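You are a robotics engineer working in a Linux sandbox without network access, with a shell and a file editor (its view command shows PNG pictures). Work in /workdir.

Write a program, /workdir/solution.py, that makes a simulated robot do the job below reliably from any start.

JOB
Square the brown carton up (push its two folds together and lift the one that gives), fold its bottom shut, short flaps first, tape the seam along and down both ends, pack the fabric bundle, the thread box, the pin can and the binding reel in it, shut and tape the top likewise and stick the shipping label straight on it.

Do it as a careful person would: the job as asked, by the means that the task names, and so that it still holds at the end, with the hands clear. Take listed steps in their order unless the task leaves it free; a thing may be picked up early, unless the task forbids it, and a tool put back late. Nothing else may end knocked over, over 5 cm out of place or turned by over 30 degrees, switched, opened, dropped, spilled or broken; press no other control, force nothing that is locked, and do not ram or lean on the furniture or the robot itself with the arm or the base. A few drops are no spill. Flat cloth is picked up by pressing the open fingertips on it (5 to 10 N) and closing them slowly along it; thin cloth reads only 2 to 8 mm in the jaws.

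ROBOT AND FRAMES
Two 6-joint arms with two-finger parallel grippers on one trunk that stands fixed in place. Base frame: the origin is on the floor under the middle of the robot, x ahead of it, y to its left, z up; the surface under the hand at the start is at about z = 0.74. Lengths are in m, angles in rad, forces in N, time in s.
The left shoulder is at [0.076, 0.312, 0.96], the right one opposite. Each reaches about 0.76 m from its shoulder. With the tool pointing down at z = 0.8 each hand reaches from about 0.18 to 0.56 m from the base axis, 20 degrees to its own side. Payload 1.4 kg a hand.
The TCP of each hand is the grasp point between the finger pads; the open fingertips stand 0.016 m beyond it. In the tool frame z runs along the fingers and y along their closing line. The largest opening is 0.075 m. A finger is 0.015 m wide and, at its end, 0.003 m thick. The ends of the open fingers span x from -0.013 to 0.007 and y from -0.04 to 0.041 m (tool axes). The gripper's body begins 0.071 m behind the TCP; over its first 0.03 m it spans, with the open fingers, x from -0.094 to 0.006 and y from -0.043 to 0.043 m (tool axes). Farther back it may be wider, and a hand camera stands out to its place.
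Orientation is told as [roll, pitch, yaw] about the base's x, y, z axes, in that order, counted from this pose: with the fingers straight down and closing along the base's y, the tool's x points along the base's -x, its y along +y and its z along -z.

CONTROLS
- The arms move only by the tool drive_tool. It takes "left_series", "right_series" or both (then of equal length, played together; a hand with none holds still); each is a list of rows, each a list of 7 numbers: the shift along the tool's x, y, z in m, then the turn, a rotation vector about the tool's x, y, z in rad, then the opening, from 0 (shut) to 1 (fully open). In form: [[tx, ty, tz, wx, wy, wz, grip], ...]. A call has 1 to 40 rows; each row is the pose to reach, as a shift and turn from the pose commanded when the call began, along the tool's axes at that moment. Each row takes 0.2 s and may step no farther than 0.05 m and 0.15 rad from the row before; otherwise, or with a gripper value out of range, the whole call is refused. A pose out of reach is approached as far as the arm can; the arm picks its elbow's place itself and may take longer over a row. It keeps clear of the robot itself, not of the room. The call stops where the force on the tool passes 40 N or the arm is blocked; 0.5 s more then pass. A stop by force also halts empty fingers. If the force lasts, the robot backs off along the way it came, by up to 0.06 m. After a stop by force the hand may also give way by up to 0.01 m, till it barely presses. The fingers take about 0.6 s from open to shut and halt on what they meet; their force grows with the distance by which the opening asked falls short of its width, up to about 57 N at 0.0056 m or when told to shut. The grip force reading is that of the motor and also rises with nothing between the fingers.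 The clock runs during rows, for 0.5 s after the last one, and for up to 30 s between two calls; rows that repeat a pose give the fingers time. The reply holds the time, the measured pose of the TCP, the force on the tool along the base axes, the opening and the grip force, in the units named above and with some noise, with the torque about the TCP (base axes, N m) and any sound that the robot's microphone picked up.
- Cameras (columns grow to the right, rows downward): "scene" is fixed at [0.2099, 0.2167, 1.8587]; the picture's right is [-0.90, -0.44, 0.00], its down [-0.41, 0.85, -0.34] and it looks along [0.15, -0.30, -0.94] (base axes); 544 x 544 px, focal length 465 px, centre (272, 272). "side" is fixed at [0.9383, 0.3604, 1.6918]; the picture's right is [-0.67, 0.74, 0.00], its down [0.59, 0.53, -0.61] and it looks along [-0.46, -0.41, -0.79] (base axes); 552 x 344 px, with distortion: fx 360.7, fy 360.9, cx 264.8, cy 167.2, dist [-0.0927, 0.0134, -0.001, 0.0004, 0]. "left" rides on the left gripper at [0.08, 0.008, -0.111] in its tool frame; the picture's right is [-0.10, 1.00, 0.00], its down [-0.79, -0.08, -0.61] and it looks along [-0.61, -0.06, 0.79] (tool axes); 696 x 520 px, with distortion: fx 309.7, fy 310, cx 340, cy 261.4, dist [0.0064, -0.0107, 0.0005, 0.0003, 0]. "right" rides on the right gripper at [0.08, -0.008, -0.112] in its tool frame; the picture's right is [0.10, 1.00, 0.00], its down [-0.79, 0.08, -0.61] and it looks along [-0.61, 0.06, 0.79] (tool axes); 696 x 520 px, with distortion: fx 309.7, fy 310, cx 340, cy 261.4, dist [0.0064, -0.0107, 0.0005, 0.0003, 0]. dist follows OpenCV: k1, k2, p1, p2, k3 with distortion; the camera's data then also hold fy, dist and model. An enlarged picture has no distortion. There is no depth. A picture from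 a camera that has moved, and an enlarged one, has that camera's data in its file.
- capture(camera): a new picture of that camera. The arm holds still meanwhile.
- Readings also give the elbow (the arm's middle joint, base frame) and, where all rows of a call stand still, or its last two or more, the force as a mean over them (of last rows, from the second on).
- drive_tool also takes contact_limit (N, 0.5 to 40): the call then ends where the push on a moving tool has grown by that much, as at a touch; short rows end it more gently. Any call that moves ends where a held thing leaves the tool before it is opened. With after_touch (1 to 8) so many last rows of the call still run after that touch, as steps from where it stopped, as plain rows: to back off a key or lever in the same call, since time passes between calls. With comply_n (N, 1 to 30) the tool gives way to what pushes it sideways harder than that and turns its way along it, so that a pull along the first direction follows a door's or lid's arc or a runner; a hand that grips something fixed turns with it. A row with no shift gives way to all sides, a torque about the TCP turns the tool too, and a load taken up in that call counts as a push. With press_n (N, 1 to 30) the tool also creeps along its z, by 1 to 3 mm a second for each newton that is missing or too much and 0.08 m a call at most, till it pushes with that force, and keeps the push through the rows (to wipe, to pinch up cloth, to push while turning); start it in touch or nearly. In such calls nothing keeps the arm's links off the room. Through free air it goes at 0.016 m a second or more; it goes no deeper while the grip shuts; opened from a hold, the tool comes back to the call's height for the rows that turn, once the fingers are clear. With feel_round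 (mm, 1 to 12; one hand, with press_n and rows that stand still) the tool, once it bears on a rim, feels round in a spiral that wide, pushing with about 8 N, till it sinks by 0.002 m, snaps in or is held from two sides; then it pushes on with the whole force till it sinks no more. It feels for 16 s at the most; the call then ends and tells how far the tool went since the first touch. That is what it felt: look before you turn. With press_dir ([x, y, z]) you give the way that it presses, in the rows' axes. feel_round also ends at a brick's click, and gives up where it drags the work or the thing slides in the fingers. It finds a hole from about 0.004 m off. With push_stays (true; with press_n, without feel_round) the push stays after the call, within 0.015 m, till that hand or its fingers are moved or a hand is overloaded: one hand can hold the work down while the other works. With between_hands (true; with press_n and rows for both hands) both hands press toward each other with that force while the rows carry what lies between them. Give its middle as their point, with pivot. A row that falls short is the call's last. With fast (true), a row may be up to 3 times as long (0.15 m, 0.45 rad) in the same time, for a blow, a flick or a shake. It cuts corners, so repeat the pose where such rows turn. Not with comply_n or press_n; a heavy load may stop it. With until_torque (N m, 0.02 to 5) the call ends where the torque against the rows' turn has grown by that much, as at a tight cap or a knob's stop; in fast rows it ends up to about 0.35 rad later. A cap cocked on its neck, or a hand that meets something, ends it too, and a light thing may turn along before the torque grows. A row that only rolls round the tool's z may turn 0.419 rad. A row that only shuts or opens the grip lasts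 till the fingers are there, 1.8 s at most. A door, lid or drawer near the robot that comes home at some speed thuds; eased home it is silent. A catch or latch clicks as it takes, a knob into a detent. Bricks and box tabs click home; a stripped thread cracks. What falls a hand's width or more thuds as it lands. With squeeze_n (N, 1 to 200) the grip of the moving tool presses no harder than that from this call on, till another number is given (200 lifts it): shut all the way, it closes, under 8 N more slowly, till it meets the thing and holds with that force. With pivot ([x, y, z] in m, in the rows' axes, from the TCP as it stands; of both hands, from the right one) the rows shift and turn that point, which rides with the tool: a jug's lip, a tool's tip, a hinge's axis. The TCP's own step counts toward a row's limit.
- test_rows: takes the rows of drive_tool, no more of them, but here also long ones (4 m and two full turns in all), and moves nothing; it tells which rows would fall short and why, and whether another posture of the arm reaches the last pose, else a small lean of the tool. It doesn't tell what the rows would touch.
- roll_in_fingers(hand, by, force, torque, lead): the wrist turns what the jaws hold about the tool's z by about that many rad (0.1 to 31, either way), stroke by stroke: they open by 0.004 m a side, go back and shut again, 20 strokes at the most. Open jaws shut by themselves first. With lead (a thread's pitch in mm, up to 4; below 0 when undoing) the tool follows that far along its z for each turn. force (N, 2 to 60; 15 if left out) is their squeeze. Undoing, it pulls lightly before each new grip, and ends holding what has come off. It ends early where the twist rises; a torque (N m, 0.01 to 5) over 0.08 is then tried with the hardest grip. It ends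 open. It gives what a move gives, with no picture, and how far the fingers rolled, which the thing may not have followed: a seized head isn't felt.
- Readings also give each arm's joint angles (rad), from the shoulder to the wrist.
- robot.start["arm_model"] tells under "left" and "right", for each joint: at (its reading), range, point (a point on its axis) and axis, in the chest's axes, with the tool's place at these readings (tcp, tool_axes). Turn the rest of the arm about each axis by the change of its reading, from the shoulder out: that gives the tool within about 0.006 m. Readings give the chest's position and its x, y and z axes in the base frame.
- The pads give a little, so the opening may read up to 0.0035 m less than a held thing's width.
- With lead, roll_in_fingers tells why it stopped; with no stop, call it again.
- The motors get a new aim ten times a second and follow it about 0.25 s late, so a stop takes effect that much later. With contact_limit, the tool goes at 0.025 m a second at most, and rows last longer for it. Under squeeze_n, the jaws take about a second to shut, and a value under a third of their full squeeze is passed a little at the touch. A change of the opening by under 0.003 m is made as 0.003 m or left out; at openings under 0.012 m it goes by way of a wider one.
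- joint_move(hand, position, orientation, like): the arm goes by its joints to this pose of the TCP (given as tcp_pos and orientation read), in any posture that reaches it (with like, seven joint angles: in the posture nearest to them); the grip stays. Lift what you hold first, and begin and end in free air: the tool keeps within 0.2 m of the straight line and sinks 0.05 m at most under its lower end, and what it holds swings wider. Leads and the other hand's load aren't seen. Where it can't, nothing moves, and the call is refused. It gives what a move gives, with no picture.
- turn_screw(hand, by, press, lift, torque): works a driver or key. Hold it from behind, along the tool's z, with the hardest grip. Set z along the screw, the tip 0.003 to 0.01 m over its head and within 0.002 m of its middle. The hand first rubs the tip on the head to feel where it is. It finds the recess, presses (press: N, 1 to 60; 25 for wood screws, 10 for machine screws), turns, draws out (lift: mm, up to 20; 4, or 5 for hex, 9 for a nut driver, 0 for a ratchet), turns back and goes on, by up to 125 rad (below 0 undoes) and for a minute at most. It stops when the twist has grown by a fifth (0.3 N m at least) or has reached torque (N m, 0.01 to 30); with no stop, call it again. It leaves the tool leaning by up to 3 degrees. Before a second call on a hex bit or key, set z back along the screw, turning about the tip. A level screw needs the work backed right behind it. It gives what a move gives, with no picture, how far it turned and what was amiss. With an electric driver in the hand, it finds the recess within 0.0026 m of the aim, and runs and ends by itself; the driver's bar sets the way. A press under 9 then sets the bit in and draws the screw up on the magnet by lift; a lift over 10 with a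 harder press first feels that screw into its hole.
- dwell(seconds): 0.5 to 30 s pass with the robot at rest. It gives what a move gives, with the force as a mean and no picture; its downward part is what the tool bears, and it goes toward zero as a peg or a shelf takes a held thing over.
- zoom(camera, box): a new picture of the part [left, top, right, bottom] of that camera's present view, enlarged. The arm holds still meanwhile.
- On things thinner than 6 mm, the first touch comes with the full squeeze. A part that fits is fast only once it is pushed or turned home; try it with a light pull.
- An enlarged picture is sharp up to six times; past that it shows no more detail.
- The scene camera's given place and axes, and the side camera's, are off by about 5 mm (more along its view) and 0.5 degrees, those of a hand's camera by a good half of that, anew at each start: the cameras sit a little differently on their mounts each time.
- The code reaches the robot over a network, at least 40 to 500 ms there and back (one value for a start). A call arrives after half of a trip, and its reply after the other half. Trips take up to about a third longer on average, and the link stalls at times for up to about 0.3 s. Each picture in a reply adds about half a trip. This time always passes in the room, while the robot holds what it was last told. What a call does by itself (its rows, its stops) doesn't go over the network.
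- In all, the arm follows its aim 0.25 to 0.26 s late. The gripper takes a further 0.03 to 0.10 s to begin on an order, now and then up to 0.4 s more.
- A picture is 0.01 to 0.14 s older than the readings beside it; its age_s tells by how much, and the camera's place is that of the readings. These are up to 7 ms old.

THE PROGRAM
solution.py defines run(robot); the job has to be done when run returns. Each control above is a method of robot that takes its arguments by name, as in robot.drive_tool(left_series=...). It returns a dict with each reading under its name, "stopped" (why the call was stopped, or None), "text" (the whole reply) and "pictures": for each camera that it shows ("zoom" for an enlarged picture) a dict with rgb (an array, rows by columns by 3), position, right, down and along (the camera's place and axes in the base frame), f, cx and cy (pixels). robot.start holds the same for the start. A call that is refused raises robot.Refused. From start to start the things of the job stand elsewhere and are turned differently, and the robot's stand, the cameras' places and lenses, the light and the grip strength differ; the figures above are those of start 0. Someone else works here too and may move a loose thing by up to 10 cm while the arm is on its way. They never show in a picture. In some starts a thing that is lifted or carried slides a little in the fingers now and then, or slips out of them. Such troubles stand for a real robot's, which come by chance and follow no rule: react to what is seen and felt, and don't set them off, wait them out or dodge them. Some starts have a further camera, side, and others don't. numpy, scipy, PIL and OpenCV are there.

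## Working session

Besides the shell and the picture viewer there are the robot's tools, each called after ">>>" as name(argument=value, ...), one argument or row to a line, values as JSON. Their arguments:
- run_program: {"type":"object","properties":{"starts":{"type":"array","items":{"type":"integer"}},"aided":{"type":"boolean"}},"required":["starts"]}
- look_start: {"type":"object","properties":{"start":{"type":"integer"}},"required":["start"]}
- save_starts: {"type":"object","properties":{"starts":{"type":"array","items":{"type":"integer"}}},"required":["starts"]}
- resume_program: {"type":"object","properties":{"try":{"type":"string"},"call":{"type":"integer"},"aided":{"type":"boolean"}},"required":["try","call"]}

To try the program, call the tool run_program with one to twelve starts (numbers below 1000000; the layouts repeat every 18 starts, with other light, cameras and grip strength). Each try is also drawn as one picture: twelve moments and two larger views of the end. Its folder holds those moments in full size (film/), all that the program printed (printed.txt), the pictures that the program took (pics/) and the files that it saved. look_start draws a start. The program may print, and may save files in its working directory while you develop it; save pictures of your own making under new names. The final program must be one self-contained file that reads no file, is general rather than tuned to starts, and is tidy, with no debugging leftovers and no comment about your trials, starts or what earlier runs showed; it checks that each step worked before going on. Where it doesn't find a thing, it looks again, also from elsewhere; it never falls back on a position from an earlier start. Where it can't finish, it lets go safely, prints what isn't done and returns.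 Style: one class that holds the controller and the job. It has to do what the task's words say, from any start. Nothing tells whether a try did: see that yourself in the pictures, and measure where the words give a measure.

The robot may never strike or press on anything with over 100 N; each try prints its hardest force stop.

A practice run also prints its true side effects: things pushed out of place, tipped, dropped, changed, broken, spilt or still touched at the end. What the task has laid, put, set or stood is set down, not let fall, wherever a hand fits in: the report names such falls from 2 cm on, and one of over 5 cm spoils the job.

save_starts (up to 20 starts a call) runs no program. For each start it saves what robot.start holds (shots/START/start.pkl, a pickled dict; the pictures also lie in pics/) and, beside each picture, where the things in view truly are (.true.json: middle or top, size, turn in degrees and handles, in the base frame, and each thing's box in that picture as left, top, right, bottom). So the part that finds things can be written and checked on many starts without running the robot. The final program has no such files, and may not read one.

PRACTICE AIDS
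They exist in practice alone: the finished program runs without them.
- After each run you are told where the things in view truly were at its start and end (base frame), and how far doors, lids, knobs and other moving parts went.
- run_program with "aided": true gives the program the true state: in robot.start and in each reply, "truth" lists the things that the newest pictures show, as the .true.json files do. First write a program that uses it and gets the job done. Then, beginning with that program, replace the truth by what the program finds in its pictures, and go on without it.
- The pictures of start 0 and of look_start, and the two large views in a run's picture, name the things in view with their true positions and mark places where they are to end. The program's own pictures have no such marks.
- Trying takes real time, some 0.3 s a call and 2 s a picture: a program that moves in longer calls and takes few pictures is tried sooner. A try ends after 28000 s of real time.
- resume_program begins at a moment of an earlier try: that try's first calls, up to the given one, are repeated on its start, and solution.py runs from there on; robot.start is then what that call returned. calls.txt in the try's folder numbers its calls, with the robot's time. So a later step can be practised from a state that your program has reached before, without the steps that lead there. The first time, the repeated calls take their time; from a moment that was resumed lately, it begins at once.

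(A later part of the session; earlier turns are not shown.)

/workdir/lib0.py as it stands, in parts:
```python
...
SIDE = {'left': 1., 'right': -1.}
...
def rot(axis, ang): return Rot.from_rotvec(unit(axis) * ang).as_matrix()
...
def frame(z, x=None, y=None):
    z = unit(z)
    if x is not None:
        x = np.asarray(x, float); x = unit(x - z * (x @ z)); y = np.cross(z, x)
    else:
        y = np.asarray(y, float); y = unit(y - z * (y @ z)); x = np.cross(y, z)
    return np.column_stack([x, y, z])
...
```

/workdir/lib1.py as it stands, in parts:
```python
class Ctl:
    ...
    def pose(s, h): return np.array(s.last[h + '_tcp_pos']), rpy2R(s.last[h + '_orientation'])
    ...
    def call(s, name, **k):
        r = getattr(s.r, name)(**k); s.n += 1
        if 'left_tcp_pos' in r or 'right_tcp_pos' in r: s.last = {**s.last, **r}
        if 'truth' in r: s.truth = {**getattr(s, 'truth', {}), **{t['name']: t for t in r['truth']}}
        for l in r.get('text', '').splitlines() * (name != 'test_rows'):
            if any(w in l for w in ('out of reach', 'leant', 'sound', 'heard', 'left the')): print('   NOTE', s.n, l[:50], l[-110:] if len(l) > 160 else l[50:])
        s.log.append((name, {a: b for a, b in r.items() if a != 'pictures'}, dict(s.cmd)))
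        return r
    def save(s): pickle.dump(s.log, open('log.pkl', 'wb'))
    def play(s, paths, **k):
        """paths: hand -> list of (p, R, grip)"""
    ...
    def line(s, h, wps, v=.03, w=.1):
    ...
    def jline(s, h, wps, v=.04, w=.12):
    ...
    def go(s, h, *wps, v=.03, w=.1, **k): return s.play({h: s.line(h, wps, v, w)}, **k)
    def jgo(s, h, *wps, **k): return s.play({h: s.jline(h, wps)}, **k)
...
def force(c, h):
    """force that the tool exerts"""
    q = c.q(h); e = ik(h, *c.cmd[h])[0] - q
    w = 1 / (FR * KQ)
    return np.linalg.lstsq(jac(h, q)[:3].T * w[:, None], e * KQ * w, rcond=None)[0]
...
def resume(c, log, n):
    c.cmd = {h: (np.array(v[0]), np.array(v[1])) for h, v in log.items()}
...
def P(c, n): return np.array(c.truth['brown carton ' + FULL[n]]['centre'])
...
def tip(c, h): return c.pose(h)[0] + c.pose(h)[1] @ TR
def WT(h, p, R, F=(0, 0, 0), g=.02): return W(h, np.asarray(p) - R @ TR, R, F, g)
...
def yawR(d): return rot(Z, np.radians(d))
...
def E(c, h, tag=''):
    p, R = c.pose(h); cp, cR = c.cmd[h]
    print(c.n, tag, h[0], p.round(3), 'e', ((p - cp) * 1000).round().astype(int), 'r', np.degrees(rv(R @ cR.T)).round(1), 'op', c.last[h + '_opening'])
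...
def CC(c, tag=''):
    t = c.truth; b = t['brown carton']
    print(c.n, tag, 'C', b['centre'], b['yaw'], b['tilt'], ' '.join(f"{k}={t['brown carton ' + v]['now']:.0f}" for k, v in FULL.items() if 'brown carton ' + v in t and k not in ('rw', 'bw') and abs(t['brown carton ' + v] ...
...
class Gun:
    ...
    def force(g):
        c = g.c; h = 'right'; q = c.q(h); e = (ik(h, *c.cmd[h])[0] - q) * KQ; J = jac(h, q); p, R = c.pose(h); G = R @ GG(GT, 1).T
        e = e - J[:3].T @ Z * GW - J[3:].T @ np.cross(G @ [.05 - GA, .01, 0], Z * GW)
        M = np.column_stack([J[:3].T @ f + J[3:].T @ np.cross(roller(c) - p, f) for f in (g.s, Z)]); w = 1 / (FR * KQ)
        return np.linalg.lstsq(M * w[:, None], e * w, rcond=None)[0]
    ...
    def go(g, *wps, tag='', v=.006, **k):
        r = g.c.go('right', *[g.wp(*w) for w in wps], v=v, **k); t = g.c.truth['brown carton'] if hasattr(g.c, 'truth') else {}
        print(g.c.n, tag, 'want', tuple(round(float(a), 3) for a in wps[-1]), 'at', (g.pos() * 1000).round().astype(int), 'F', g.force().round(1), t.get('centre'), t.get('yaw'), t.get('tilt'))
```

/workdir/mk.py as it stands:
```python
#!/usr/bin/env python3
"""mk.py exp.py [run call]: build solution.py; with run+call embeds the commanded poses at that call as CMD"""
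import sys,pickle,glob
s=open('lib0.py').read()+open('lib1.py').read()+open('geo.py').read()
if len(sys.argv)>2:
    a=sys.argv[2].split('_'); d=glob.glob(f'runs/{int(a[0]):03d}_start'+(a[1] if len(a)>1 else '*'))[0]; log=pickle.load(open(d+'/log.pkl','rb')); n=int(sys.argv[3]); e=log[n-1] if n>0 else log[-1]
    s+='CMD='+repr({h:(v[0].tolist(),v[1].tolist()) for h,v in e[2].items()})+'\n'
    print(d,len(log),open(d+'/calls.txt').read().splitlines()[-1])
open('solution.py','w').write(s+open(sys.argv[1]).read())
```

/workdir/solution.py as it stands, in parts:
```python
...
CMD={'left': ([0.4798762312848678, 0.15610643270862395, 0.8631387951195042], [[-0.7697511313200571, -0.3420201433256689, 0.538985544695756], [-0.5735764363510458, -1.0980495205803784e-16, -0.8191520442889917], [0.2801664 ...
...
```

```bash
cd /workdir && for f in e6 e11 e12 e13 e14 e18 e19 e20 e21 e22 e23 e24 e26; do echo "#### $f"; cat $f.py; done
```

```text
#### e6
def run(robot):
    c = Ctl(robot); c.call('capture',camera='scene')
    t=c.truth['brown carton']; x=t['centre'][0]-.004; yl=t['centre'][1]+.102; yr=yl-.36
    G=.5 if x>.48 else .02
    def RS(t,k=.25): return frame([0.0,-np.sin(np.radians(t)),-np.cos(np.radians(t))], x=[-k,-1,0])
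    def RN(t): return frame([0.1,np.sin(np.radians(t)),-np.cos(np.radians(t))], x=[-1,0,0])
    TIP=np.array([.007,0,.016]); TR=np.array([0,0,.016])
    def tip(h): return c.pose(h)[0]+c.pose(h)[1]@(TIP if h=='left' else TR)
    def WL(p,R,F=(0,0,0)): return W('left',p-R@TIP,R,F,G)
    def WR(p,R,F=(0,0,0),g=.02): return W('right',p-R@TR,R,F,g)
    RL=RS(11.3,0); RR=RN(0)
    c.play({'right': c.jline('right', [WR([x,yr-.013,.85],RR), WR([x,yr-.013,.76],RR)]), 'left': c.jline('left', [WL([x-.05,yl+.004,.88],RL), WL([x-.02,yl+.004,.76],RL)])})
    c.play({'right': c.line('right', [WR([x,yr-.013,.729],RR)],v=.01), 'left': c.line('left', [WL([x,yl+.004,.728],RL)],v=.01)})
    pl=tip('left'); pr=tip('right'); print(pl,pr); L=.355
    def both(h,f):
        p=np.array([x,pr[1]+np.sqrt(L**2-h*h),pl[2]+h+.001]); d=unit([0,pr[1]-p[1],-h])*f
        c.play({'left': c.line('left', [WL(p,RL,d)],v=.008), 'right': c.line('right', [WR(pr,RR,[0,-d[1],-8])],v=.008)})
        a=c.truth['brown carton left wall']['now']; print(f"f{f} h{h}: a {a} tipL {tip('left').round(4)} tipR {tip('right').round(4)} C {c.truth['brown carton']['centre']} {c.truth['brown carton']['tilt']}")
        return a
    for h,f in ((0,1),(0,8),(.03,10),(.06,15),(.09,20),(.12,20),(.15,22),(.18,26)):
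        if both(h,f)>10: break
    S(c,'left','right')
    c.save()
#### e11
def run(robot):
    c = Ctl(robot); resume(c,CMD,0); c.grip={'left':.5,'right':.02}; c.call('capture',camera='scene'); h='right'
    p,R=c.pose(h); pl,RL=c.pose('left')
    c.play({h:c.line(h,[(p+[0,-.02,.05],R),(p+[-.1,-.15,.15],R)]),'left':c.line('left',[(pl+[-.05,.1,.08],RL)])})
    R0_=frame(yawR(20)@X,y=-Z); Ra=lambda a: rot(Y,np.radians(a))@R0_
    g=P(c,'bbf')+[-.012,0,0]; print(g)
    c.jgo(h,(g-Ra(22)[:,2]*.08+[-.0,-.05,.03],Ra(30),.8),(g-Ra(22)[:,2]*.07,Ra(22),.8)); c.go(h,(g,Ra(22)),v=.015); E(c,h); CC(c)
    c.go(h,(None,None,0)); CC(c,'shut'); E(c,h)
    for a,p in ((30,g+[0,0,.05]),(50,[.44,.02,.96]),(80,[.48,0,.985]),(82,[.48,0,.955])):
        c.go(h,(np.array(p),Ra(a)),v=.02); CC(c,a)
    E(c,h); c.go(h,(None,None,.6)); CC(c,'open'); c.go(h,(np.array([.44,-.06,1.04]),Ra(70))); CC(c); zoom_at(c,'side',[.45,0,.87],.25)
    c.save()
#### e12
def run(robot):
    c = Ctl(robot); resume(c,CMD,0); c.grip={'left':.5,'right':0}; c.call('capture',camera='scene'); h='right'
    R0_=frame(yawR(20)@X,y=-Z); Ra=lambda a: rot(Y,np.radians(a))@R0_
    for a,p in ((92,[.43,-.06,.99]),(93,[.44,-.06,.96])):
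        c.go(h,(np.array(p),Ra(a)),v=.02); CC(c,a)
    E(c,h); c.go(h,(None,None,.5)); CC(c,'open'); c.go(h,(np.array([.43,-.09,1.02]),Ra(80))); CC(c)
    M={'left':P(c,'lbf'),'right':P(c,'rbf')}; d=unit(M['left']-M['right']); print(M)
    if M['left'][0]>.5: M={'left':np.array([.41,.1,.942]),'right':np.array([.41,-.1,.942])}
    def RT(th,t=15):
        u=rot(Z,-np.radians(th))@d
        return frame(-Z*np.cos(np.radians(t))+u*np.sin(np.radians(t)),x=-u)
    th=180-now(c,'lw')
    c.play({k:c.jline(k,[(M[k]+[0,0,.075],relax(k,M[k]+[0,0,.075],RT(th)),.6)]) for k in M})
    c.play({k:c.line(k,[(M[k]+[0,0,.005],RT(th))],v=.015) for k in M}); CC(c); c.play({k:c.line(k,[(None,None,0)]) for k in M}); CC(c,'shut')
    M={'left':np.array([.43,.1,.942]),'right':np.array([.43,-.1,.942])}; d=Y
    for t in (90,60,25,90):
        c.play({k:c.line(k,[(M[k]+[0,0,.01],RT(t))]) for k in M}); CC(c,180-t); E(c,'left'); E(c,'right')
    c.play({k:c.line(k,[(None,None,.5)]) for k in M}); CC(c,'open')
    c.play({k:c.line(k,[(M[k]+[0,0,.075],RT(90,25))]) for k in M}); CC(c,'free')
    c.save()
#### e13
def run(robot):
    c = Ctl(robot); resume(c,CMD,0); c.grip={'left':0,'right':0}; c.call('capture',camera='scene')
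    c.play({k:c.line(k,[(c.cmd[k][0]+[.01,0,.02],),(c.cmd[k][0]+[.025,0,.02],),(c.cmd[k][0]+[.025,0,.003],)],v=.01) for k in SIDE}); CC(c)
    c.play({k:c.line(k,[(None,None,.5)]) for k in SIDE}); CC(c,'open')
    H={'left':piv(c,'lbf'),'right':piv(c,'rbf')}; print(H, piv(c,'fbf'), piv(c,'bbf'))
    def RF(k,t): return frame([.25,-SIDE[k]*np.tan(np.radians(t)),-1],x=-X)
    def arc(k,a,r=.055,off=.006):
        a=np.radians(a); u=np.array([0,-SIDE[k]*np.sin(a),np.cos(a)]); n=np.array([0,SIDE[k]*np.cos(a),np.sin(a)])
        return H[k]+[-.02,0,0]+u*r+n*off,n
    c.play({k:c.line(k,[(c.cmd[k][0]+[0,0,.065],RF(k,10)),WT(k,arc(k,0,.1,.04)[0],RF(k,30)),WT(k,arc(k,0,.055,.025)[0],RF(k,30))]) for k in SIDE}); CC(c,'out')
    def to(aa,t,fk=1):
        c.play({k:c.line(k,[WT(k,arc(k,a)[0],RF(k,t),-arc(k,a)[1]*fk*min(a,55)/57*.27/.055) for a in aa],v=.01) for k in SIDE}); CC(c,aa[-1]); S(c,'left','right')
    to((0,15,30,45),30); to((60,75,90),30); to((75,60,45,30),30,0); to((45,60,75,90,105,120),25); to((105,90,75,60),30,0)
    c.save()
#### e14
def run(robot):
    c = Ctl(robot); resume(c,CMD,0); c.grip={'left':.5,'right':.5}; c.call('capture',camera='scene')
    H={'left':flap(c,'lbf'),'right':flap(c,'rbf')}; print(H)
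    def RF(k,t): return frame([.25,-SIDE[k]*np.tan(np.radians(t)),-1],x=-X)
    def to(aa,t,f):
        c.play({k:c.line(k,[WT(k,farc(H[k],a,u=-.02*SIDE[k])[0],RF(k,t),-farc(H[k],a)[1]*f) for a in aa],v=.01) for k in SIDE}); CC(c,aa[-1]); S(c,'left','right')
    to((75,90,105,120),20,4); to((135,145),8,4); to((120,90,60),20,0)
    c.play({k:c.line(k,[(c.cmd[k][0]+[0,.05*SIDE[k],.08],)]) for k in SIDE}); CC(c,'free'); c.call('dwell',seconds=5); CC(c)
    H={'left':flap(c,'fbf'),'right':flap(c,'bbf')}
    if H['left'][0][0]<.3: return
    R={'left':frame([1,-.6,-1],x=-X),'right':frame([.5,.7,-1],x=-X)}
    c.play({k:c.line(k,[WT(k,farc(H[k],0,.11,.03)[0]+[0,.04*SIDE[k],0],R[k]),WT(k,farc(H[k],0,.058,.025)[0],R[k])]) for k in SIDE}); CC(c,'out')
    def to(aa,bb,f):
        c.play({k:c.line(k,[WT(k,farc(H[k],a,.058)[0],R[k],-farc(H[k],a)[1]*f*min(1,a/25)) for a in v],v=.01) for k,v in (('left',aa),('right',bb))}); CC(c,(aa[-1],bb[-1])); S(c,'left','right')
    to((0,15,30),(0,15,30),7); to((45,60),(45,60),7)
    zoom_at(c,'side',[.46,0,.92],.2)
    c.save()
#### e18
def run(robot):
    c = Ctl(robot); resume(c,CMD,0); c.grip={'left':.02,'right':.02}; c.call('capture',camera='scene')
    a,b=flap(c,'lbf'),flap(c,'rbf'); C=(a[0]+b[0])/2; e=unit(a[0]-b[0]); F=flap(c,'fbf'); B=flap(c,'bbf'); m=F[1]
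    RA=frame(m*.15+e*.15-Z,x=-m); pa=C-m*.028; RH=frame(m*.3+e*.3-Z,x=-m)
    def PB(be,back=0,g=None,t=.9,f=0):
        u=np.sin(np.radians(be))*B[1]+np.cos(np.radians(be))*Z; R=frame(-u*np.cos(t)-e*np.sin(t),x=u)
        return W('left',B[0]+u*.055+e*.083-R[:,2]*back,R,-Z*f,g)
    def p0(back,g): return PB(0,back)[0],PB(10)[1],g
    c.play({'right':c.jline('right',[WT('right',pa+[0,-.03,.09],RH,g=1),WT('right',pa+[0,0,.04],RA,g=1)]),'left':c.jline('left',[p0(.06,.6)])}); CC(c,'out')
    c.go('right',WT('right',pa+[0,0,-.016],RA,[0,0,-4],1),v=.01); CC(c,'hold')
    c.go('left',p0(0,.6),v=.015); c.go('left',PB(10,0,0)); CC(c,'pinch'); c.go('left',PB(25,f=2),PB(40,f=3),PB(52,f=3),v=.01); CC(c,52); E(c,'left')
    RR=frame([.8,.8,-1],x=-X); RL=frame([.5,-.9,-1],x=-X)
    c.go('right',WT('right',pa+[0,-.01,.09],RH,g=1),WT('right',pa+[-.03,-.10,.13],RR,g=.02),WT('right',farc(F,0,.11,.04,-.06)[0],RR),WT('right',farc(F,0,.058,.03,-.02)[0],RR)); CC(c,'off')
    c.go('left',PB(70,f=3)); CC(c,70); c.go('left',PB(50),PB(35,0,.5),PB(35,.05,.5)); CC(c,'rel')
    F=flap(c,'fbf'); B=flap(c,'bbf'); b0=now(c,'bbf')
    c.go('left',WT('left',farc(B,b0,.058,.05,-.06)[0]+Z*.03,RL),WT('left',farc(B,b0,.058,.025,-.02)[0],RL)); CC(c,'pre')
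    for aa,bb in (((0,10,20),(b0,b0+10,b0+20)),((35,50),(b0+30,75)),((70,90),(85,90))):
        c.play({'right':c.line('right',[WT('right',farc(F,a,.058,u=-.01)[0],RR,-farc(F,a)[1]*min(a/10,5)) for a in aa],v=.01),
                'left':c.line('left',[WT('left',farc(B,a,.058,u=-.01)[0],RL,-farc(B,a)[1]*min((a-b0)/10,5)) for a in bb],v=.01)}); CC(c,aa[-1]); S(c,'left','right')
    zoom_at(c,'side',[.46,0,.92],.2)
    c.save()
#### e19
def run(robot):
    c = Ctl(robot); resume(c,CMD,0); c.grip={'left':0,'right':.02}; c.call('capture',camera='scene')
    F=flap(c,'fbf'); B=flap(c,'bbf'); C0=(F[0]+B[0])/2; C0[2]=.906
    C=np.array([.49,.01,.906]); Q=yawR(23); m=Q@F[1]; m=unit(m); e=np.cross(Z,m)
    p,R=c.cmd['left']; p1=C+Q@(p-C0); R1=Q@R
    RR=frame(m*.4-e*-.3-Z,x=-m); F=(C-m*.078,m); B=(C+m*.078,-m)
    c.go('right',(c.cmd['right'][0]+[-.03,-.07,.03],))
    c.go('left',(p+Z*.015,R),(p1+Z*.015,R1),(p1,R1),v=.01); CC(c,'moved')
    F=flap(c,'fbf'); B=flap(c,'bbf'); m=F[1]; e=np.cross(Z,m); C=(F[0]+B[0])/2; print(C)
    c.go('right',WT('right',farc(F,0,.10,.05,-.04)[0],RR),WT('right',farc(F,0,.055,.035,-.02)[0],RR)); CC(c,'pre')
    for aa in ((0,15,30),(45,60),(75,90)):
        def FF(a): return -farc(F,a)[1]*(1.5+a/13)
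        c.play({'right':c.line('right',[WT('right',farc(F,a,.058,u=-.02)[0],RR,FF(a)) for a in aa],v=.01),
                'left':c.line('left',[W('left',p1+Z*.005,R1,-m*(FF(a)@m)) for a in aa],v=.003)}); CC(c,aa[-1]); S(c,'left','right')
    zoom_at(c,'side',[.46,0,.92],.2)
    c.save()
#### e20
def run(robot):
    c = Ctl(robot); resume(c,CMD,0); c.grip={'left':0,'right':.02}; c.call('capture',camera='scene'); h='left'
    c.go('right',(c.cmd['right'][0]+[-.03,-.1,.03],))
    def PF(H,be,t,sg,r,ue,back=0,g=None,f=0):
        u=np.sin(np.radians(be))*H[1]+np.cos(np.radians(be))*Z; t=np.radians(t); R=frame(-u*np.cos(t)-e*np.sin(t),x=sg*(e*np.cos(t)-u*np.sin(t)))
        return W(h,H[0]+u*r+e*ue-R[:,2]*back,R,-Z*f,g)
    B=flap(c,'bbf'); e=np.cross(B[1],Z); a=(B,)
    c.go(h,PF(B,81,52,-1,.055,.083,f=8),v=.01); CC(c,'85'); S(c,h)
    c.go(h,PF(B,60,52,-1,.055,.083,f=2),PF(B,52,52,-1,.055,.083,g=.0),PF(B,52,52,-1,.055,.083,g=.3),PF(B,52,52,-1,.055,.083,.06,.3)); CC(c,'rel')
    F=flap(c,'fbf'); e=np.cross(Z,F[1])
    c.jgo(h,PF(F,0,65,1,.06,.086,.07,.6)); c.go(h,PF(F,0,65,1,.06,.086,0,.6),v=.015); c.go(h,(None,None,0)); CC(c,'pinch'); E(c,h)
    for be,f in ((25,4),(50,6),(72,7),(88,8)):
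        c.go(h,PF(F,be-10,65,1,.06,.086,f=f),PF(F,be,65,1,.06,.086,f=f),v=.01); CC(c,be); E(c,h)
    c.go(h,PF(F,60,65,1,.06,.086,f=2),PF(F,42,65,1,.06,.086),PF(F,42,65,1,.06,.086,g=.3),PF(F,42,65,1,.06,.086,.06,.3)); CC(c,'rel')
    F=flap(c,'fbf'); B=flap(c,'bbf'); C=(F[0]+B[0])/2; m=F[1]; e=np.cross(Z,m); print(C)
    RH=frame(-Z-e*.9,x=e); p=C+e*.045
    c.go(h,WT(h,p+Z*.09+e*.03,RH,g=1),WT(h,p+Z*.07,RH,g=1))
    for z,f in ((.03,0),(.02,4),(.004,4),(.004,9),(.004,14),(.004,20)):
        c.go(h,WT(h,p+Z*z,RH,-Z*f,g=1),v=.008); CC(c,f); S(c,h)
    zoom_at(c,'side',[.46,0,.92],.2)
    c.save()
#### e21
def run(robot):
    c = Ctl(robot); resume(c,CMD,0); c.grip={'left':1,'right':.02}; h='right'
    G=yawR(29); P0=np.array([.6405,-.185,.769])+G@[-.045,0,0]; R=G@GG(25,0)
    c.jgo(h,(P0+[-.05,-.04,.14],R,.7),(P0+[0,0,.05],R,.7)); c.go(h,(P0+[0,0,.002],R),v=.015)
    c.go(h,(None,None,0)); c.go(h,(P0+[0,0,.03],R),(P0+[0,-.06,.1],R),v=.015)
    G=yawR(85); P1=np.array([.54,-.35,.769]); R=G@GG(25,0)
    c.go(h,(P1+[0,0,.1],R)); c.go(h,(P1+[0,0,.003],R),v=.01); c.go(h,(None,None,.7)); c.go(h,(P1+[0,0,.09],R))
    R=G@GG(15,1); P2=P1+G@[.005,0,0]
    c.jgo(h,(P2+[0,0,.09],R)); c.call('capture',camera='right');TT(c,'red tape gun')
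    c.go(h,(P2+[0,0,.002],R),v=.015); c.go(h,(None,None,0)); c.go(h,(P2+[0,0,.03],R),(P2+[-.06,-.03,.13],R),v=.015); E(c,h)
    C=np.array([.4875,.006,.906]); psi=-59; s=yawR(psi)@X
    c.jgo(h,WG(C+s*.2+Z*0,psi,0),WG(C+s*.15-Z*.04,psi,0)); GS(c); c.call('capture',camera='right'); GTr(c); CC(c)
    zoom_at(c,'side',C+s*.1,.18)
    c.save()
#### e22
def run(robot):
    c = Ctl(robot); resume(c,CMD,0); c.grip={'left':1,'right':0}; h='right'
    g=Gun(c,[.4865,.005,.906],-59)
    g.go((.135,-.045,0)); g.o[1:]-=(g.pos()-[0,0,-.045])[1:]; g.go((.125,-.045,0),(.110,-.045,0,-6),tag='press')
    uw=g.pos()[0]
    g.go((uw,-.02,0,-5,1)); g.go((uw,0,0,-4,1)); zoom_at(c,'side',g.C+g.s*.1,.1); g.go((uw,.012,0,-2,1)); g.go((uw-.01,.018,0,-1,0)); g.go((uw-.015,.018,0,-1,-5))
    g.go((.06,.018,0,-1,-5)); g.go((.02,.018,0,-1,-5))
    CC(c); zoom_at(c,'side',g.C+g.s*.1,.1)
    p,R=c.pose('left'); c.go('left',(p,R),(p+[-.01,.015,.05],R),v=.01); CC(c,'left up')
    c.save()
#### e23
def run(robot):
    c = Ctl(robot); resume(c,CMD,0); c.grip={'left':1,'right':0}; h='right'
    g=Gun(c,[.4855,.005,.906],-59); g.o=np.array([0,.006,.009])
    c.jgo('left',([.3,.25,1.03],frame([1,0,-1],x=-X)),([.22,.55,1.03],frame([.3,.5,-1],x=-Y)))
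    g.go((-.005,.017,10,0,-1.5)); g.go((-.03,.017,25,0,-2.5)); g.go((-.06,.017,40,0,-4)); g.go((-.092,.017,55,0,-4))
    g.go((-.108,.016,55,0,-1)); g.go((-.12,.005,55,0,0)); zoom_at(c,'scene',g.C-g.s*.1,.1); g.go((-.121,-.04,55,0,0)); CC(c)
    g.go((-.125,-.04,35,0,0));
    g.go((-.15,-.04,35,0,0)); g.go((-.17,.02,35,0,0)); zoom_at(c,'scene',g.C-g.s*.1,.1); zoom_at(c,'side',g.C-g.s*.1,.1)
    c.save()
#### e24
def run(robot):
    c = Ctl(robot); resume(c,CMD,0); c.grip={'left':1,'right':0}; h='right'
    G=yawR(85); P2=np.array([.54,-.345,.769]); R=G@GG(15,1)
    c.jgo(h,WG([.5,0,.96],-59,10),WG([.59,-.17,.93],-59,0),(P2+[-.06,-.03,.13],R)); c.go(h,(P2+[0,0,.04],R),(P2+[0,0,.005],R),v=.015); c.go(h,(None,None,.7)); c.go(h,(P2+[-.03,0,.09],R))
    C=np.array([.4855,.005,.9095])
    def TP(k,psi,z,f=0,ft=0):
        e=-yawR(psi)@X*SIDE[k]; p=C+e*.075+Z*z; rad=unit((p-[.06,.3*SIDE[k],0])*[1,1,0])
        return WT(k,p,frame(-Z+rad*.7,x=-rad),-Z*f+np.cross(e,Z)*ft)
    c.play({k:c.jline(k,[WT(k,[.36,.25*SIDE[k],1],frame([1,0,-1],x=-X)),TP(k,-59,.06)]) for k in SIDE}); c.play({k:c.line(k,[TP(k,-59,.01),TP(k,-59,0,4)],v=.01) for k in SIDE}); c.call('capture',camera='scene'); CC(c,'on'); S(c,*SIDE)
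    c.play({k:c.line(k,[TP(k,a,0,4,2.5) for a in (-60,-70,-80,-90)],v=.006) for k in SIDE}); CC(c,'turned'); S(c,*SIDE)
    c.play({k:c.line(k,[TP(k,-90,0,1),TP(k,-90,.05)],v=.01) for k in SIDE}); CC(c,'off')
    def SQ(k,C,ph,d=0,f=0,g=.5):
        a=np.radians(35); u=rot(Y,np.radians(ph))@X; R=frame(-SIDE[k]*Y*np.cos(a)+u*np.sin(a),x=-u)
        return WT(k,C+SIDE[k]*Y*(.105+d),R,-SIDE[k]*Y*f+Z*f*.1,g)
    def B(*w,v=.02): c.play({k:c.line(k,[SQ(k,*a) for a in w],v=v) for k in SIDE})
    C=(P(c,'lbf')+P(c,'rbf'))/2-Z*.042
    B((C+Z*.1,20,.04),(C,20,.04)); B((C,20,0,0),(C,20,0,5),v=.008); CC(c,'sq'); S(c,*SIDE)
    C1=np.array([.49,0,.91]); B((C1,20,0,5),(C1,50,0,5),(C1,80,0,5),(C1-Z*.04,110,0,5)); CC(c,'rot'); S(c,*SIDE)
    C1[2]=.82; B((C1,110,0,5),v=.008); CC(c,'down'); B((C1,110,0,0),(C1,110,.04)); CC(c,'off')
    B((C1,80,.04),(C1,50,.04),(C1,20,.04)); B((C1,20,0,0),(C1,20,0,5),v=.008); CC(c,'sq')
    C1[2]=.87; B((C1,20,0,5),(C1,50,0,5),(C1,80,0,5),(C1-Z*.04,110,0,5)); CC(c,'rot')
    C1[2]=.787; B((C1,110,0,5),v=.008); CC(c,'down'); B((C1,110,0,0),(C1+Z*.01,110,.04)); CC(c,'off')
    c.save()
#### e26
def run(robot):
    c = Ctl(robot); resume(c,CMD,0); c.grip={'left':.5,'right':.5}; c.call('capture',camera='scene'); C=np.array([.487,0,.85])
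    for al,ph,ro,g in ((35,55,0,.5),(35,55,0,0),(15,55,0,.5),(15,90,0,.5),(35,55,180,.5),(35,20,180,.5),(60,55,90,0),(60,90,90,0)):
        def SQ(k,z,d=0,f=0):
            a=np.radians(al); u=rot(Y,np.radians(ph))@X; R=frame(-SIDE[k]*Y*np.cos(a)+u*np.sin(a),x=-u)@rot(Z,np.radians(ro)*SIDE[k])
            return WT(k,C+Z*z+SIDE[k]*Y*(.108+d),R,-SIDE[k]*Y*f+Z*f*.1,g)
        def B(*w,v=.01): c.play({k:c.line(k,[SQ(k,*a) for a in w],v=v) for k in SIDE})
        c.play({k:c.jline(k,[SQ(k,0,.05)]) for k in SIDE}); B((0,0,0),(0,0,7),(0,0,7),(.025,0,7))
        t=c.truth['brown carton']; print(al,ph,ro,g,t['centre'],t['yaw'],t['tilt'],*[f"{tip(c,k).round(3)}{force(c,k).round(0)}" for k in SIDE])
        B((0,0,7),(0,0,0),(0,.05,0))
    c.save()
```

View /workdir/start0/pics/000_scene.png

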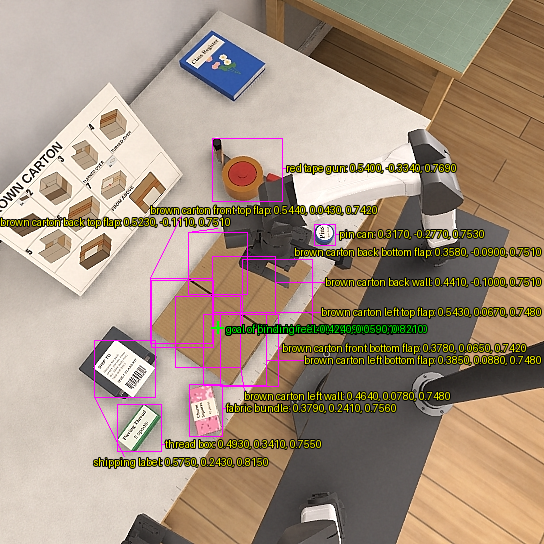

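```bash
cd /workdir && cat > e27.py <<'EOF'
def run(robot):
    c = Ctl(robot); resume(c,CMD,0); c.grip={'left':.5,'right':.5}; c.call('capture',camera='scene')
    def SQ(k,C,ph,d=0,f=0,al=47):
        a=np.radians(al); u=rot(Y,np.radians(ph))@X; R=frame(-SIDE[k]*Y*np.cos(a)+u*np.sin(a),x=-u)@rot(Z,np.pi/2*SIDE[k])
        return WT(k,np.array(C)+SIDE[k]*Y*(.108+d),R,-SIDE[k]*Y*f+Z*f*.07,0)
    def B(*w,v=.01): c.play({k:c.line(k,[SQ(k,*a) for a in w],v=v,w=.06) for k in SIDE})
    def Q(tag):
        t=c.truth['brown carton']; print(tag,t['centre'],t['yaw'],t['tilt'],*[f"{tip(c,k).round(3)}" for k in SIDE])
    C=[.485,0,.853]
    c.play({k:c.jline(k,[SQ(k,C,20,.05)]) for k in SIDE}); B((C,20,0,0),(C,20,0,7)); Q('sq')
    C=[.46,0,.90]; B((C,20,0,7)); Q('up'); B((C,35,0,7),(C,50,0,7),(C,65,0,7)); Q(45); B((C,80,0,7),(C,95,0,7),([.46,0,.86],110,0,7)); Q(90)
    C=[.46,0,.82]; B((C,110,0,7)); Q('down'); B((C,110,0,0),(C,110,.03)); Q('off')
    B((C,80,.03),(C,50,.03),(C,20,.03),v=.03); B((C,20,0,0),(C,20,0,7)); Q('sq')
    C=[.46,0,.87]; B((C,20,0,7),(C,35,0,7),(C,50,0,7),(C,65,0,7)); Q(45); B((C,80,0,7),(C,95,0,7),([.46,0,.82],110,0,7)); Q(90)
    C=[.46,0,.79]; B((C,110,0,7)); Q('down'); B((C,110,0,0),(C,110,.03)); Q('off'); CC(c)
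    c.save()
EOF
python3 mk.py e27.py 50 10 && python3 dry.py 5 50 10
```

```text
runs/050_start5 19 156 338.0 s drive_tool
dry ok
```

>>> resume_program(
  try="050_start5",
  call=147,
  aided=true,
)

```text
start 5: the program ran to its end; ended at 352 s after 14 calls; force stops 0; side effects: none; picture: runs/056_start5/film.png
truly, at the start (base frame, m): brown carton middle [0.499, 0.164, 0.742], turned -90.0 degrees; fabric bundle middle [0.415, 0.359, 0.756], turned 75.0 degrees; brown carton inside top [0.462, 0.164, 0.821], turned -90.0 degrees; thread box middle [0.518, 0.42, 0.755], turned -93.0 degrees; pin can middle [0.438, -0.167, 0.753], turned -144.0 degrees; binding reel middle [0.44, -0.312, 0.757], turned 58.0 degrees; shipping label middle [0.635, 0.4, 0.815], turned -76.0 degrees
truly, at the end (base frame, m): brown carton middle [0.413, 0.0, 0.862], turned -88.0 degrees; fabric bundle middle [0.415, 0.359, 0.756], turned 75.0 degrees; brown carton inside top [0.493, 0.002, 0.9], turned -88.0 degrees; thread box middle [0.518, 0.42, 0.755], turned -93.0 degrees; pin can middle [0.436, -0.169, 0.753], turned -144.0 degrees; binding reel middle [0.436, -0.315, 0.757], turned 59.0 degrees; shipping label middle [0.635, 0.4, 0.815], turned -76.0 degrees; brown carton left top flap middle [0.49, 0.104, 0.783], turned to 1.5 degrees (shut 90.0, open 0.0); brown carton right top flap middle [0.495, -0.1, 0.783], turned to 1.5 degrees (shut 90.0, open 0.0); brown carton left wall middle [0.49, 0.105, 0.862], turned to 89.8 degrees (shut 90.0, open 0.0); brown carton right wall middle [0.496, -0.101, 0.862], turned to 89.8 degrees (shut 90.0, open 0.0); brown carton left bottom flap middle [0.491, 0.066, 0.902], turned to 89.9 degrees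 (shut 90.0, open 0.0); brown carton right bottom flap middle [0.494, -0.062, 0.902], turned to 89.9 degrees (shut 90.0, open 0.0); red tape gun middle [0.527, -0.289, 0.769], turned 87.0 degrees; brown carton front top flap middle [0.413, 0.0, 0.779], turned to 0.7 degrees (shut 90.0, open 0.0); brown carton front bottom flap middle [0.453, 0.001, 0.906], turned to 90.2 degrees (shut 90.0, open 0.0)
truly, parts that move: brown carton left wall turns from 90 (shut) to 0 (open) degrees: 89.9 at the start, 89.8 to 89.9 on the way, 89.8 at the end; brown carton right wall turns from 90 (shut) to 0 (open) degrees: 89.9 at the start, 89.8 to 89.9 on the way, 89.8 at the end; brown carton left bottom flap turns from 90 (shut) to 0 (open) degrees: 90 at the start, 89.9 to 90 on the way, 89.9 at the end; brown carton left top flap turns from 90 (shut) to 0 (open) degrees: -1.2 at the start, -1.2 to 5.1 on the way, 1.5 at the end; brown carton right bottom flap turns from 90 (shut) to 0 (open) degrees: 90 at the start, 89.9 to 90 on the way, 89.9 at the end; brown carton right top flap turns from 90 (shut) to 0 (open) degrees: -0.9 at the start, -0.9 to 5.8 on the way, 1.5 at the end; brown carton front bottom flap turns from 90 (shut) to 0 (open) degrees: 90.3 at the start, 90.2 to 90.3 on the way, 90.2 at the end; brown carton back bottom flap turns from 90 (shut) to 0 (open) degrees: 90.2 at the start, 90.1 to 90.2 on the way, 90.1 at the end
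sq [0.413, -0.015, 0.864] -76.0 90 [0.483 0.108 0.854] [ 0.482 -0.108  0.853]
up [0.394, -0.014, 0.92] -76.0 99 [0.463 0.11  0.899] [ 0.464 -0.107  0.902]
45 [0.415, 0.0, 0.925] -87.0 121 [0.459 0.106 0.902] [ 0.459 -0.104  0.907]
90 [0.407, 0.0, 0.862] -89.0 90 [0.457 0.105 0.87 ] [ 0.456 -0.105  0.869]
down [0.407, 0.0, 0.862] -89.0 90 [0.46  0.105 0.836] [ 0.462 -0.105  0.836]
off [0.407, 0.0, 0.862] -89.0 90 [0.461 0.134 0.824] [ 0.46  -0.134  0.826]
sq [0.408, 0.0, 0.863] -88.0 90 [0.456 0.104 0.824] [ 0.456 -0.105  0.823]
45 [0.434, 0.002, 0.923] -89.0 118 [0.458 0.106 0.871] [ 0.461 -0.104  0.877]
90 [0.413, 0.0, 0.862] -88.0 90 [0.457 0.106 0.832] [ 0.459 -0.104  0.829]
down [0.413, 0.0, 0.862] -88.0 90 [0.462 0.104 0.802] [ 0.463 -0.102  0.804]
off [0.413, 0.0, 0.862] -88.0 90 [0.461 0.134 0.794] [ 0.46  -0.134  0.794]
14  C [0.413, 0.0, 0.862] -88.0 90 lbf=90 rbf=90 fbf=90 bbf=90 lw=90
```

View /workdir/runs/056_start5/film.png

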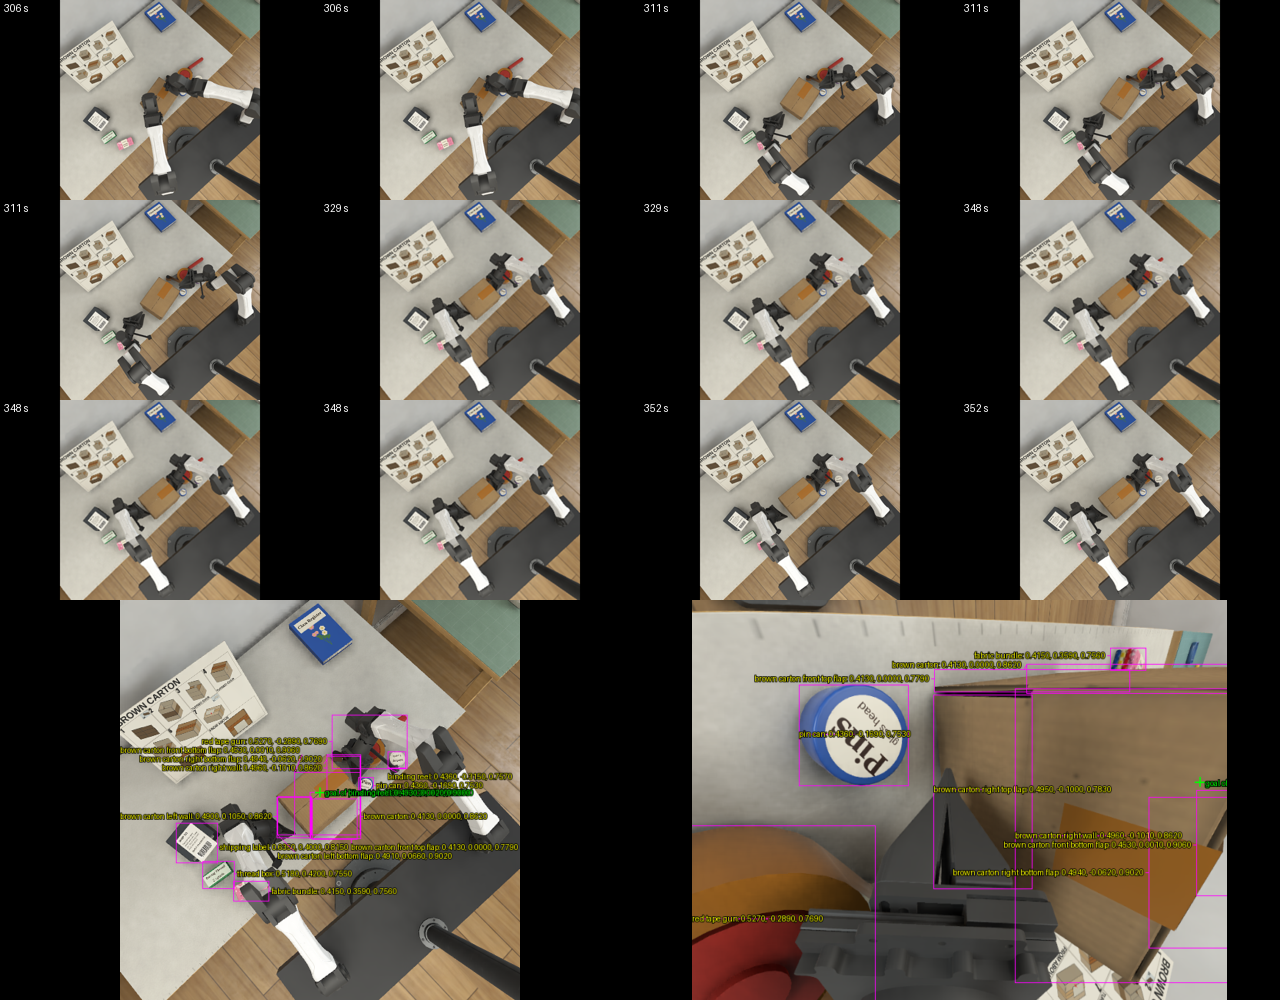

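```bash
cd /workdir && cat > e28.py <<'EOF'
def run(robot):
    c = Ctl(robot); resume(c,CMD,0); c.grip={'left':0,'right':0}; c.call('capture',camera='scene'); C=np.array([.487,0,.865])
    for al,ph,ro,g in ((47,55,90,0),(52,55,90,0),(57,55,90,0),(65,55,90,0),(65,55,45,0),(65,55,0,0),(57,55,0,0)):
        def SQ(k,z,d=0,f=0):
            a=np.radians(al); u=rot(Y,np.radians(ph))@X; R=frame(-SIDE[k]*Y*np.cos(a)+u*np.sin(a),x=-u)@rot(Z,np.radians(ro)*SIDE[k])
            return WT(k,C+Z*z+SIDE[k]*Y*(.108+d),R,-SIDE[k]*Y*f+Z*f*.1,g)
        def B(*w,v=.01): c.play({k:c.line(k,[SQ(k,*a) for a in w],v=v) for k in SIDE})
        c.play({k:c.jline(k,[SQ(k,0,.04)]) for k in SIDE}); B((0,0,0),(0,0,5),(0,0,5),(.03,0,5))
        t=c.truth['brown carton']; print(al,ph,ro,g,t['centre'],t['yaw'],t['tilt'],*[f"{tip(c,k).round(3)}{force(c,k).round(0)}{abs(c.pose(k)[1][1,2]):.2f}" for k in SIDE])
        B((0,0,5),(0,0,0),(0,.04,0))
    c.save()
EOF
python3 mk.py e28.py 56 8 && python3 dry.py 5 56 8
```

```text
runs/056_start5 14 161 351.6 s drive_tool
dry ok
```

>>> resume_program(
  try="056_start5",
  call=155,
  aided=true,
)

```text
start 5: the program ran to its end; ended at 383 s after 22 calls; force stops 0; side effects: wr carton front bottom is still touched; picture: runs/057_start5/film.png
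truly, at the start (base frame, m): brown carton middle [0.499, 0.164, 0.742], turned -90.0 degrees; fabric bundle middle [0.415, 0.359, 0.756], turned 75.0 degrees; brown carton inside top [0.462, 0.164, 0.821], turned -90.0 degrees; thread box middle [0.518, 0.42, 0.755], turned -93.0 degrees; pin can middle [0.438, -0.167, 0.753], turned -144.0 degrees; binding reel middle [0.44, -0.312, 0.757], turned 58.0 degrees; shipping label middle [0.635, 0.4, 0.815], turned -76.0 degrees
truly, at the end (base frame, m): brown carton middle [0.425, -0.047, 0.879], turned -90.0 degrees; fabric bundle middle [0.415, 0.359, 0.756], turned 75.0 degrees; brown carton inside top [0.505, -0.054, 0.916], turned -90.0 degrees; thread box middle [0.518, 0.42, 0.755], turned -93.0 degrees; pin can middle [0.436, -0.169, 0.753], turned -144.0 degrees; binding reel middle [0.436, -0.315, 0.757], turned 59.0 degrees; shipping label middle [0.635, 0.4, 0.815], turned -76.0 degrees; brown carton right bottom flap middle [0.505, -0.117, 0.906], turned to 89.9 degrees (shut 90.0, open 0.0); brown carton right wall middle [0.505, -0.148, 0.859], turned to 89.8 degrees (shut 90.0, open 0.0); brown carton front bottom flap middle [0.465, -0.055, 0.922], turned to 90.2 degrees (shut 90.0, open 0.0); brown carton left wall middle [0.505, 0.054, 0.899], turned to 89.8 degrees (shut 90.0, open 0.0); brown carton left top flap middle [0.505, 0.07, 0.821], turned to -1.1 degrees (shut 90.0, open 0.0); brown carton back bottom flap middle [0.545, -0.055, 0.922], turned to 90.1 degrees (shut 90.0, open 0.0); brown carton right top flap middle [0.505, -0.134, 0.781], turned to -0.9 degrees (shut 90.0, open 0.0); brown carton back wall middle [0.585, -0.047, 0.879], turned to 90.2 degrees (shut 90.0, open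 0.0); brown carton left bottom flap middle [0.505, 0.008, 0.93], turned to 89.9 degrees (shut 90.0, open 0.0)
truly, parts that move: brown carton left wall turns from 90 (shut) to 0 (open) degrees: 89.9 at the start, 89.8 to 89.9 on the way, 89.8 at the end; brown carton right wall turns from 90 (shut) to 0 (open) degrees: 89.9 at the start, 89.8 to 89.9 on the way, 89.8 at the end; brown carton left bottom flap turns from 90 (shut) to 0 (open) degrees: 90 at the start, 89.9 to 90 on the way, 89.9 at the end; brown carton left top flap turns from 90 (shut) to 0 (open) degrees: -1.2 at the start, -1.2 to -1.1 on the way, -1.1 at the end; brown carton right bottom flap turns from 90 (shut) to 0 (open) degrees: 90 at the start, 89.9 to 90 on the way, 89.9 at the end; brown carton right top flap turns from 90 (shut) to 0 (open) degrees: -0.9 at the start, -0.9 to -0.9 on the way, -0.9 at the end; brown carton front bottom flap turns from 90 (shut) to 0 (open) degrees: 90.3 at the start, 90.2 to 90.3 on the way, 90.2 at the end; brown carton back bottom flap turns from 90 (shut) to 0 (open) degrees: 90.2 at the start, 90.1 to 90.2 on the way, 90.1 at the end
47 55 90 0 [0.408, -0.001, 0.889] -89.0 95 [0.483 0.105 0.888][-0. -4.  1.]0.69 [ 0.483 -0.106  0.889][-0.  4. -0.]0.69
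52 55 90 0 [0.412, 0.001, 0.888] -90.0 91 [0.483 0.106 0.887][ 0. -4.  1.]0.62 [ 0.483 -0.105  0.89 ][-0.  4. -0.]0.63
57 55 90 0 [0.415, 0.001, 0.886] -89.0 92 [0.481 0.107 0.886][-0. -4.  1.]0.55 [ 0.485 -0.105  0.889][-1.  4.  0.]0.56
65 55 90 0 [0.418, 0.002, 0.885] -89.0 94 [0.482 0.107 0.886][-0. -4.  1.]0.43 [ 0.484 -0.105  0.888][-1.  4.  1.]0.43
65 55 45 0 [0.423, 0.001, 0.891] -88.0 100 [0.483 0.11  0.883][-0. -5.  0.]0.42 [ 0.487 -0.108  0.888][ 0.  5. -1.]0.43
65 55 0 0 [0.423, -0.002, 0.862] -90.0 90 [0.483 0.106 0.893][ 1. -5. -1.]0.44 [ 0.486 -0.104  0.893][ 1.  5. -1.]0.45
57 55 0 0 [0.418, -0.017, 0.862] -89.0 90 [0.478 0.093 0.897][-1. -0.  1.]0.59 [ 0.477 -0.089  0.899][-2. -1.  1.]0.60
```

```bash
cd /workdir
cat > e29.py <<'EOF'
def run(robot):
    c = Ctl(robot); resume(c,CMD,0); c.grip={'left':0,'right':0}; c.call('capture',camera='scene')
    def SQ(k,x,z,d=0,f=0,al=52,ph=50):
        a=np.radians(al); u=rot(Y,np.radians(ph))@X; R=frame(-SIDE[k]*Y*np.cos(a)+u*np.sin(a),x=-u)@rot(Z,np.pi/2*SIDE[k])
        return WT(k,np.array([x,0,z])+SIDE[k]*Y*(.108+d),R,-SIDE[k]*Y*f+Z*f*.07,0)
    def B(*w,v=.01): c.play({k:c.line(k,[SQ(k,*a) for a in w],v=v,w=.06) for k in SIDE})
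    def Q(tag):
        t=c.truth['brown carton']; print(tag,t['centre'],t['yaw'],t['tilt'],*[f"{tip(c,k).round(3)}" for k in SIDE])
    c.play({k:c.jline(k,[SQ(k,.44,.88,.04)]) for k in SIDE}); B((.44,.88,0,0),(.44,.88,0,7)); Q('sq')
    B((.44,.91,0,7),v=.006); Q('up'); B((.44,.945,0,7),v=.004); Q('up'); 
    B((.46,.93,0,7),(.49,.905,0,7),v=.006); Q('dn'); B((.515,.862,0,7),v=.006); Q('dn')
    B((.515,.862,0,0),(.515,.87,.04)); Q('off'); B((.42,1.0,.12),v=.03)
    h='right'; R0_=frame(yawR(20)@X,y=-Z); Ra=lambda a: rot(Y,np.radians(a))@R0_
    c.call('capture',camera='scene'); g=P(c,'ftf')+[-.012,0,0]; print(g)
    c.jgo(h,(g-Ra(22)[:,2]*.08+[-.0,-.05,.03],Ra(30),.8),(g-Ra(22)[:,2]*.07,Ra(22),.8)); c.go(h,(g,Ra(22)),v=.015); E(c,h); CC(c)
    c.go(h,(None,None,0)); CC(c,'shut'); E(c,h)
    for a,p in ((30,g+[0,0,.03]),(50,[.44,0,.93]),(80,[.5,0,.92]),(92,[.53,0,.90]),(92,[.53,0,.88])):
        c.go(h,(np.array(p),Ra(a)),v=.02); CC(c,a)
    E(c,h); c.go(h,(None,None,.6)); CC(c,'open'); c.go(h,(np.array([.5,-.02,.97]),Ra(70))); CC(c)
    c.save()
EOF
python3 mk.py e29.py 56 8 && python3 dry.py 5 56 8
```

```text
runs/056_start5 14 161 351.6 s drive_tool
   WARN unreachable right -0.383
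   WARN unreachable right -0.351
   WARN unreachable right -0.32
   WARN unreachable right -0.113
dry ok
```

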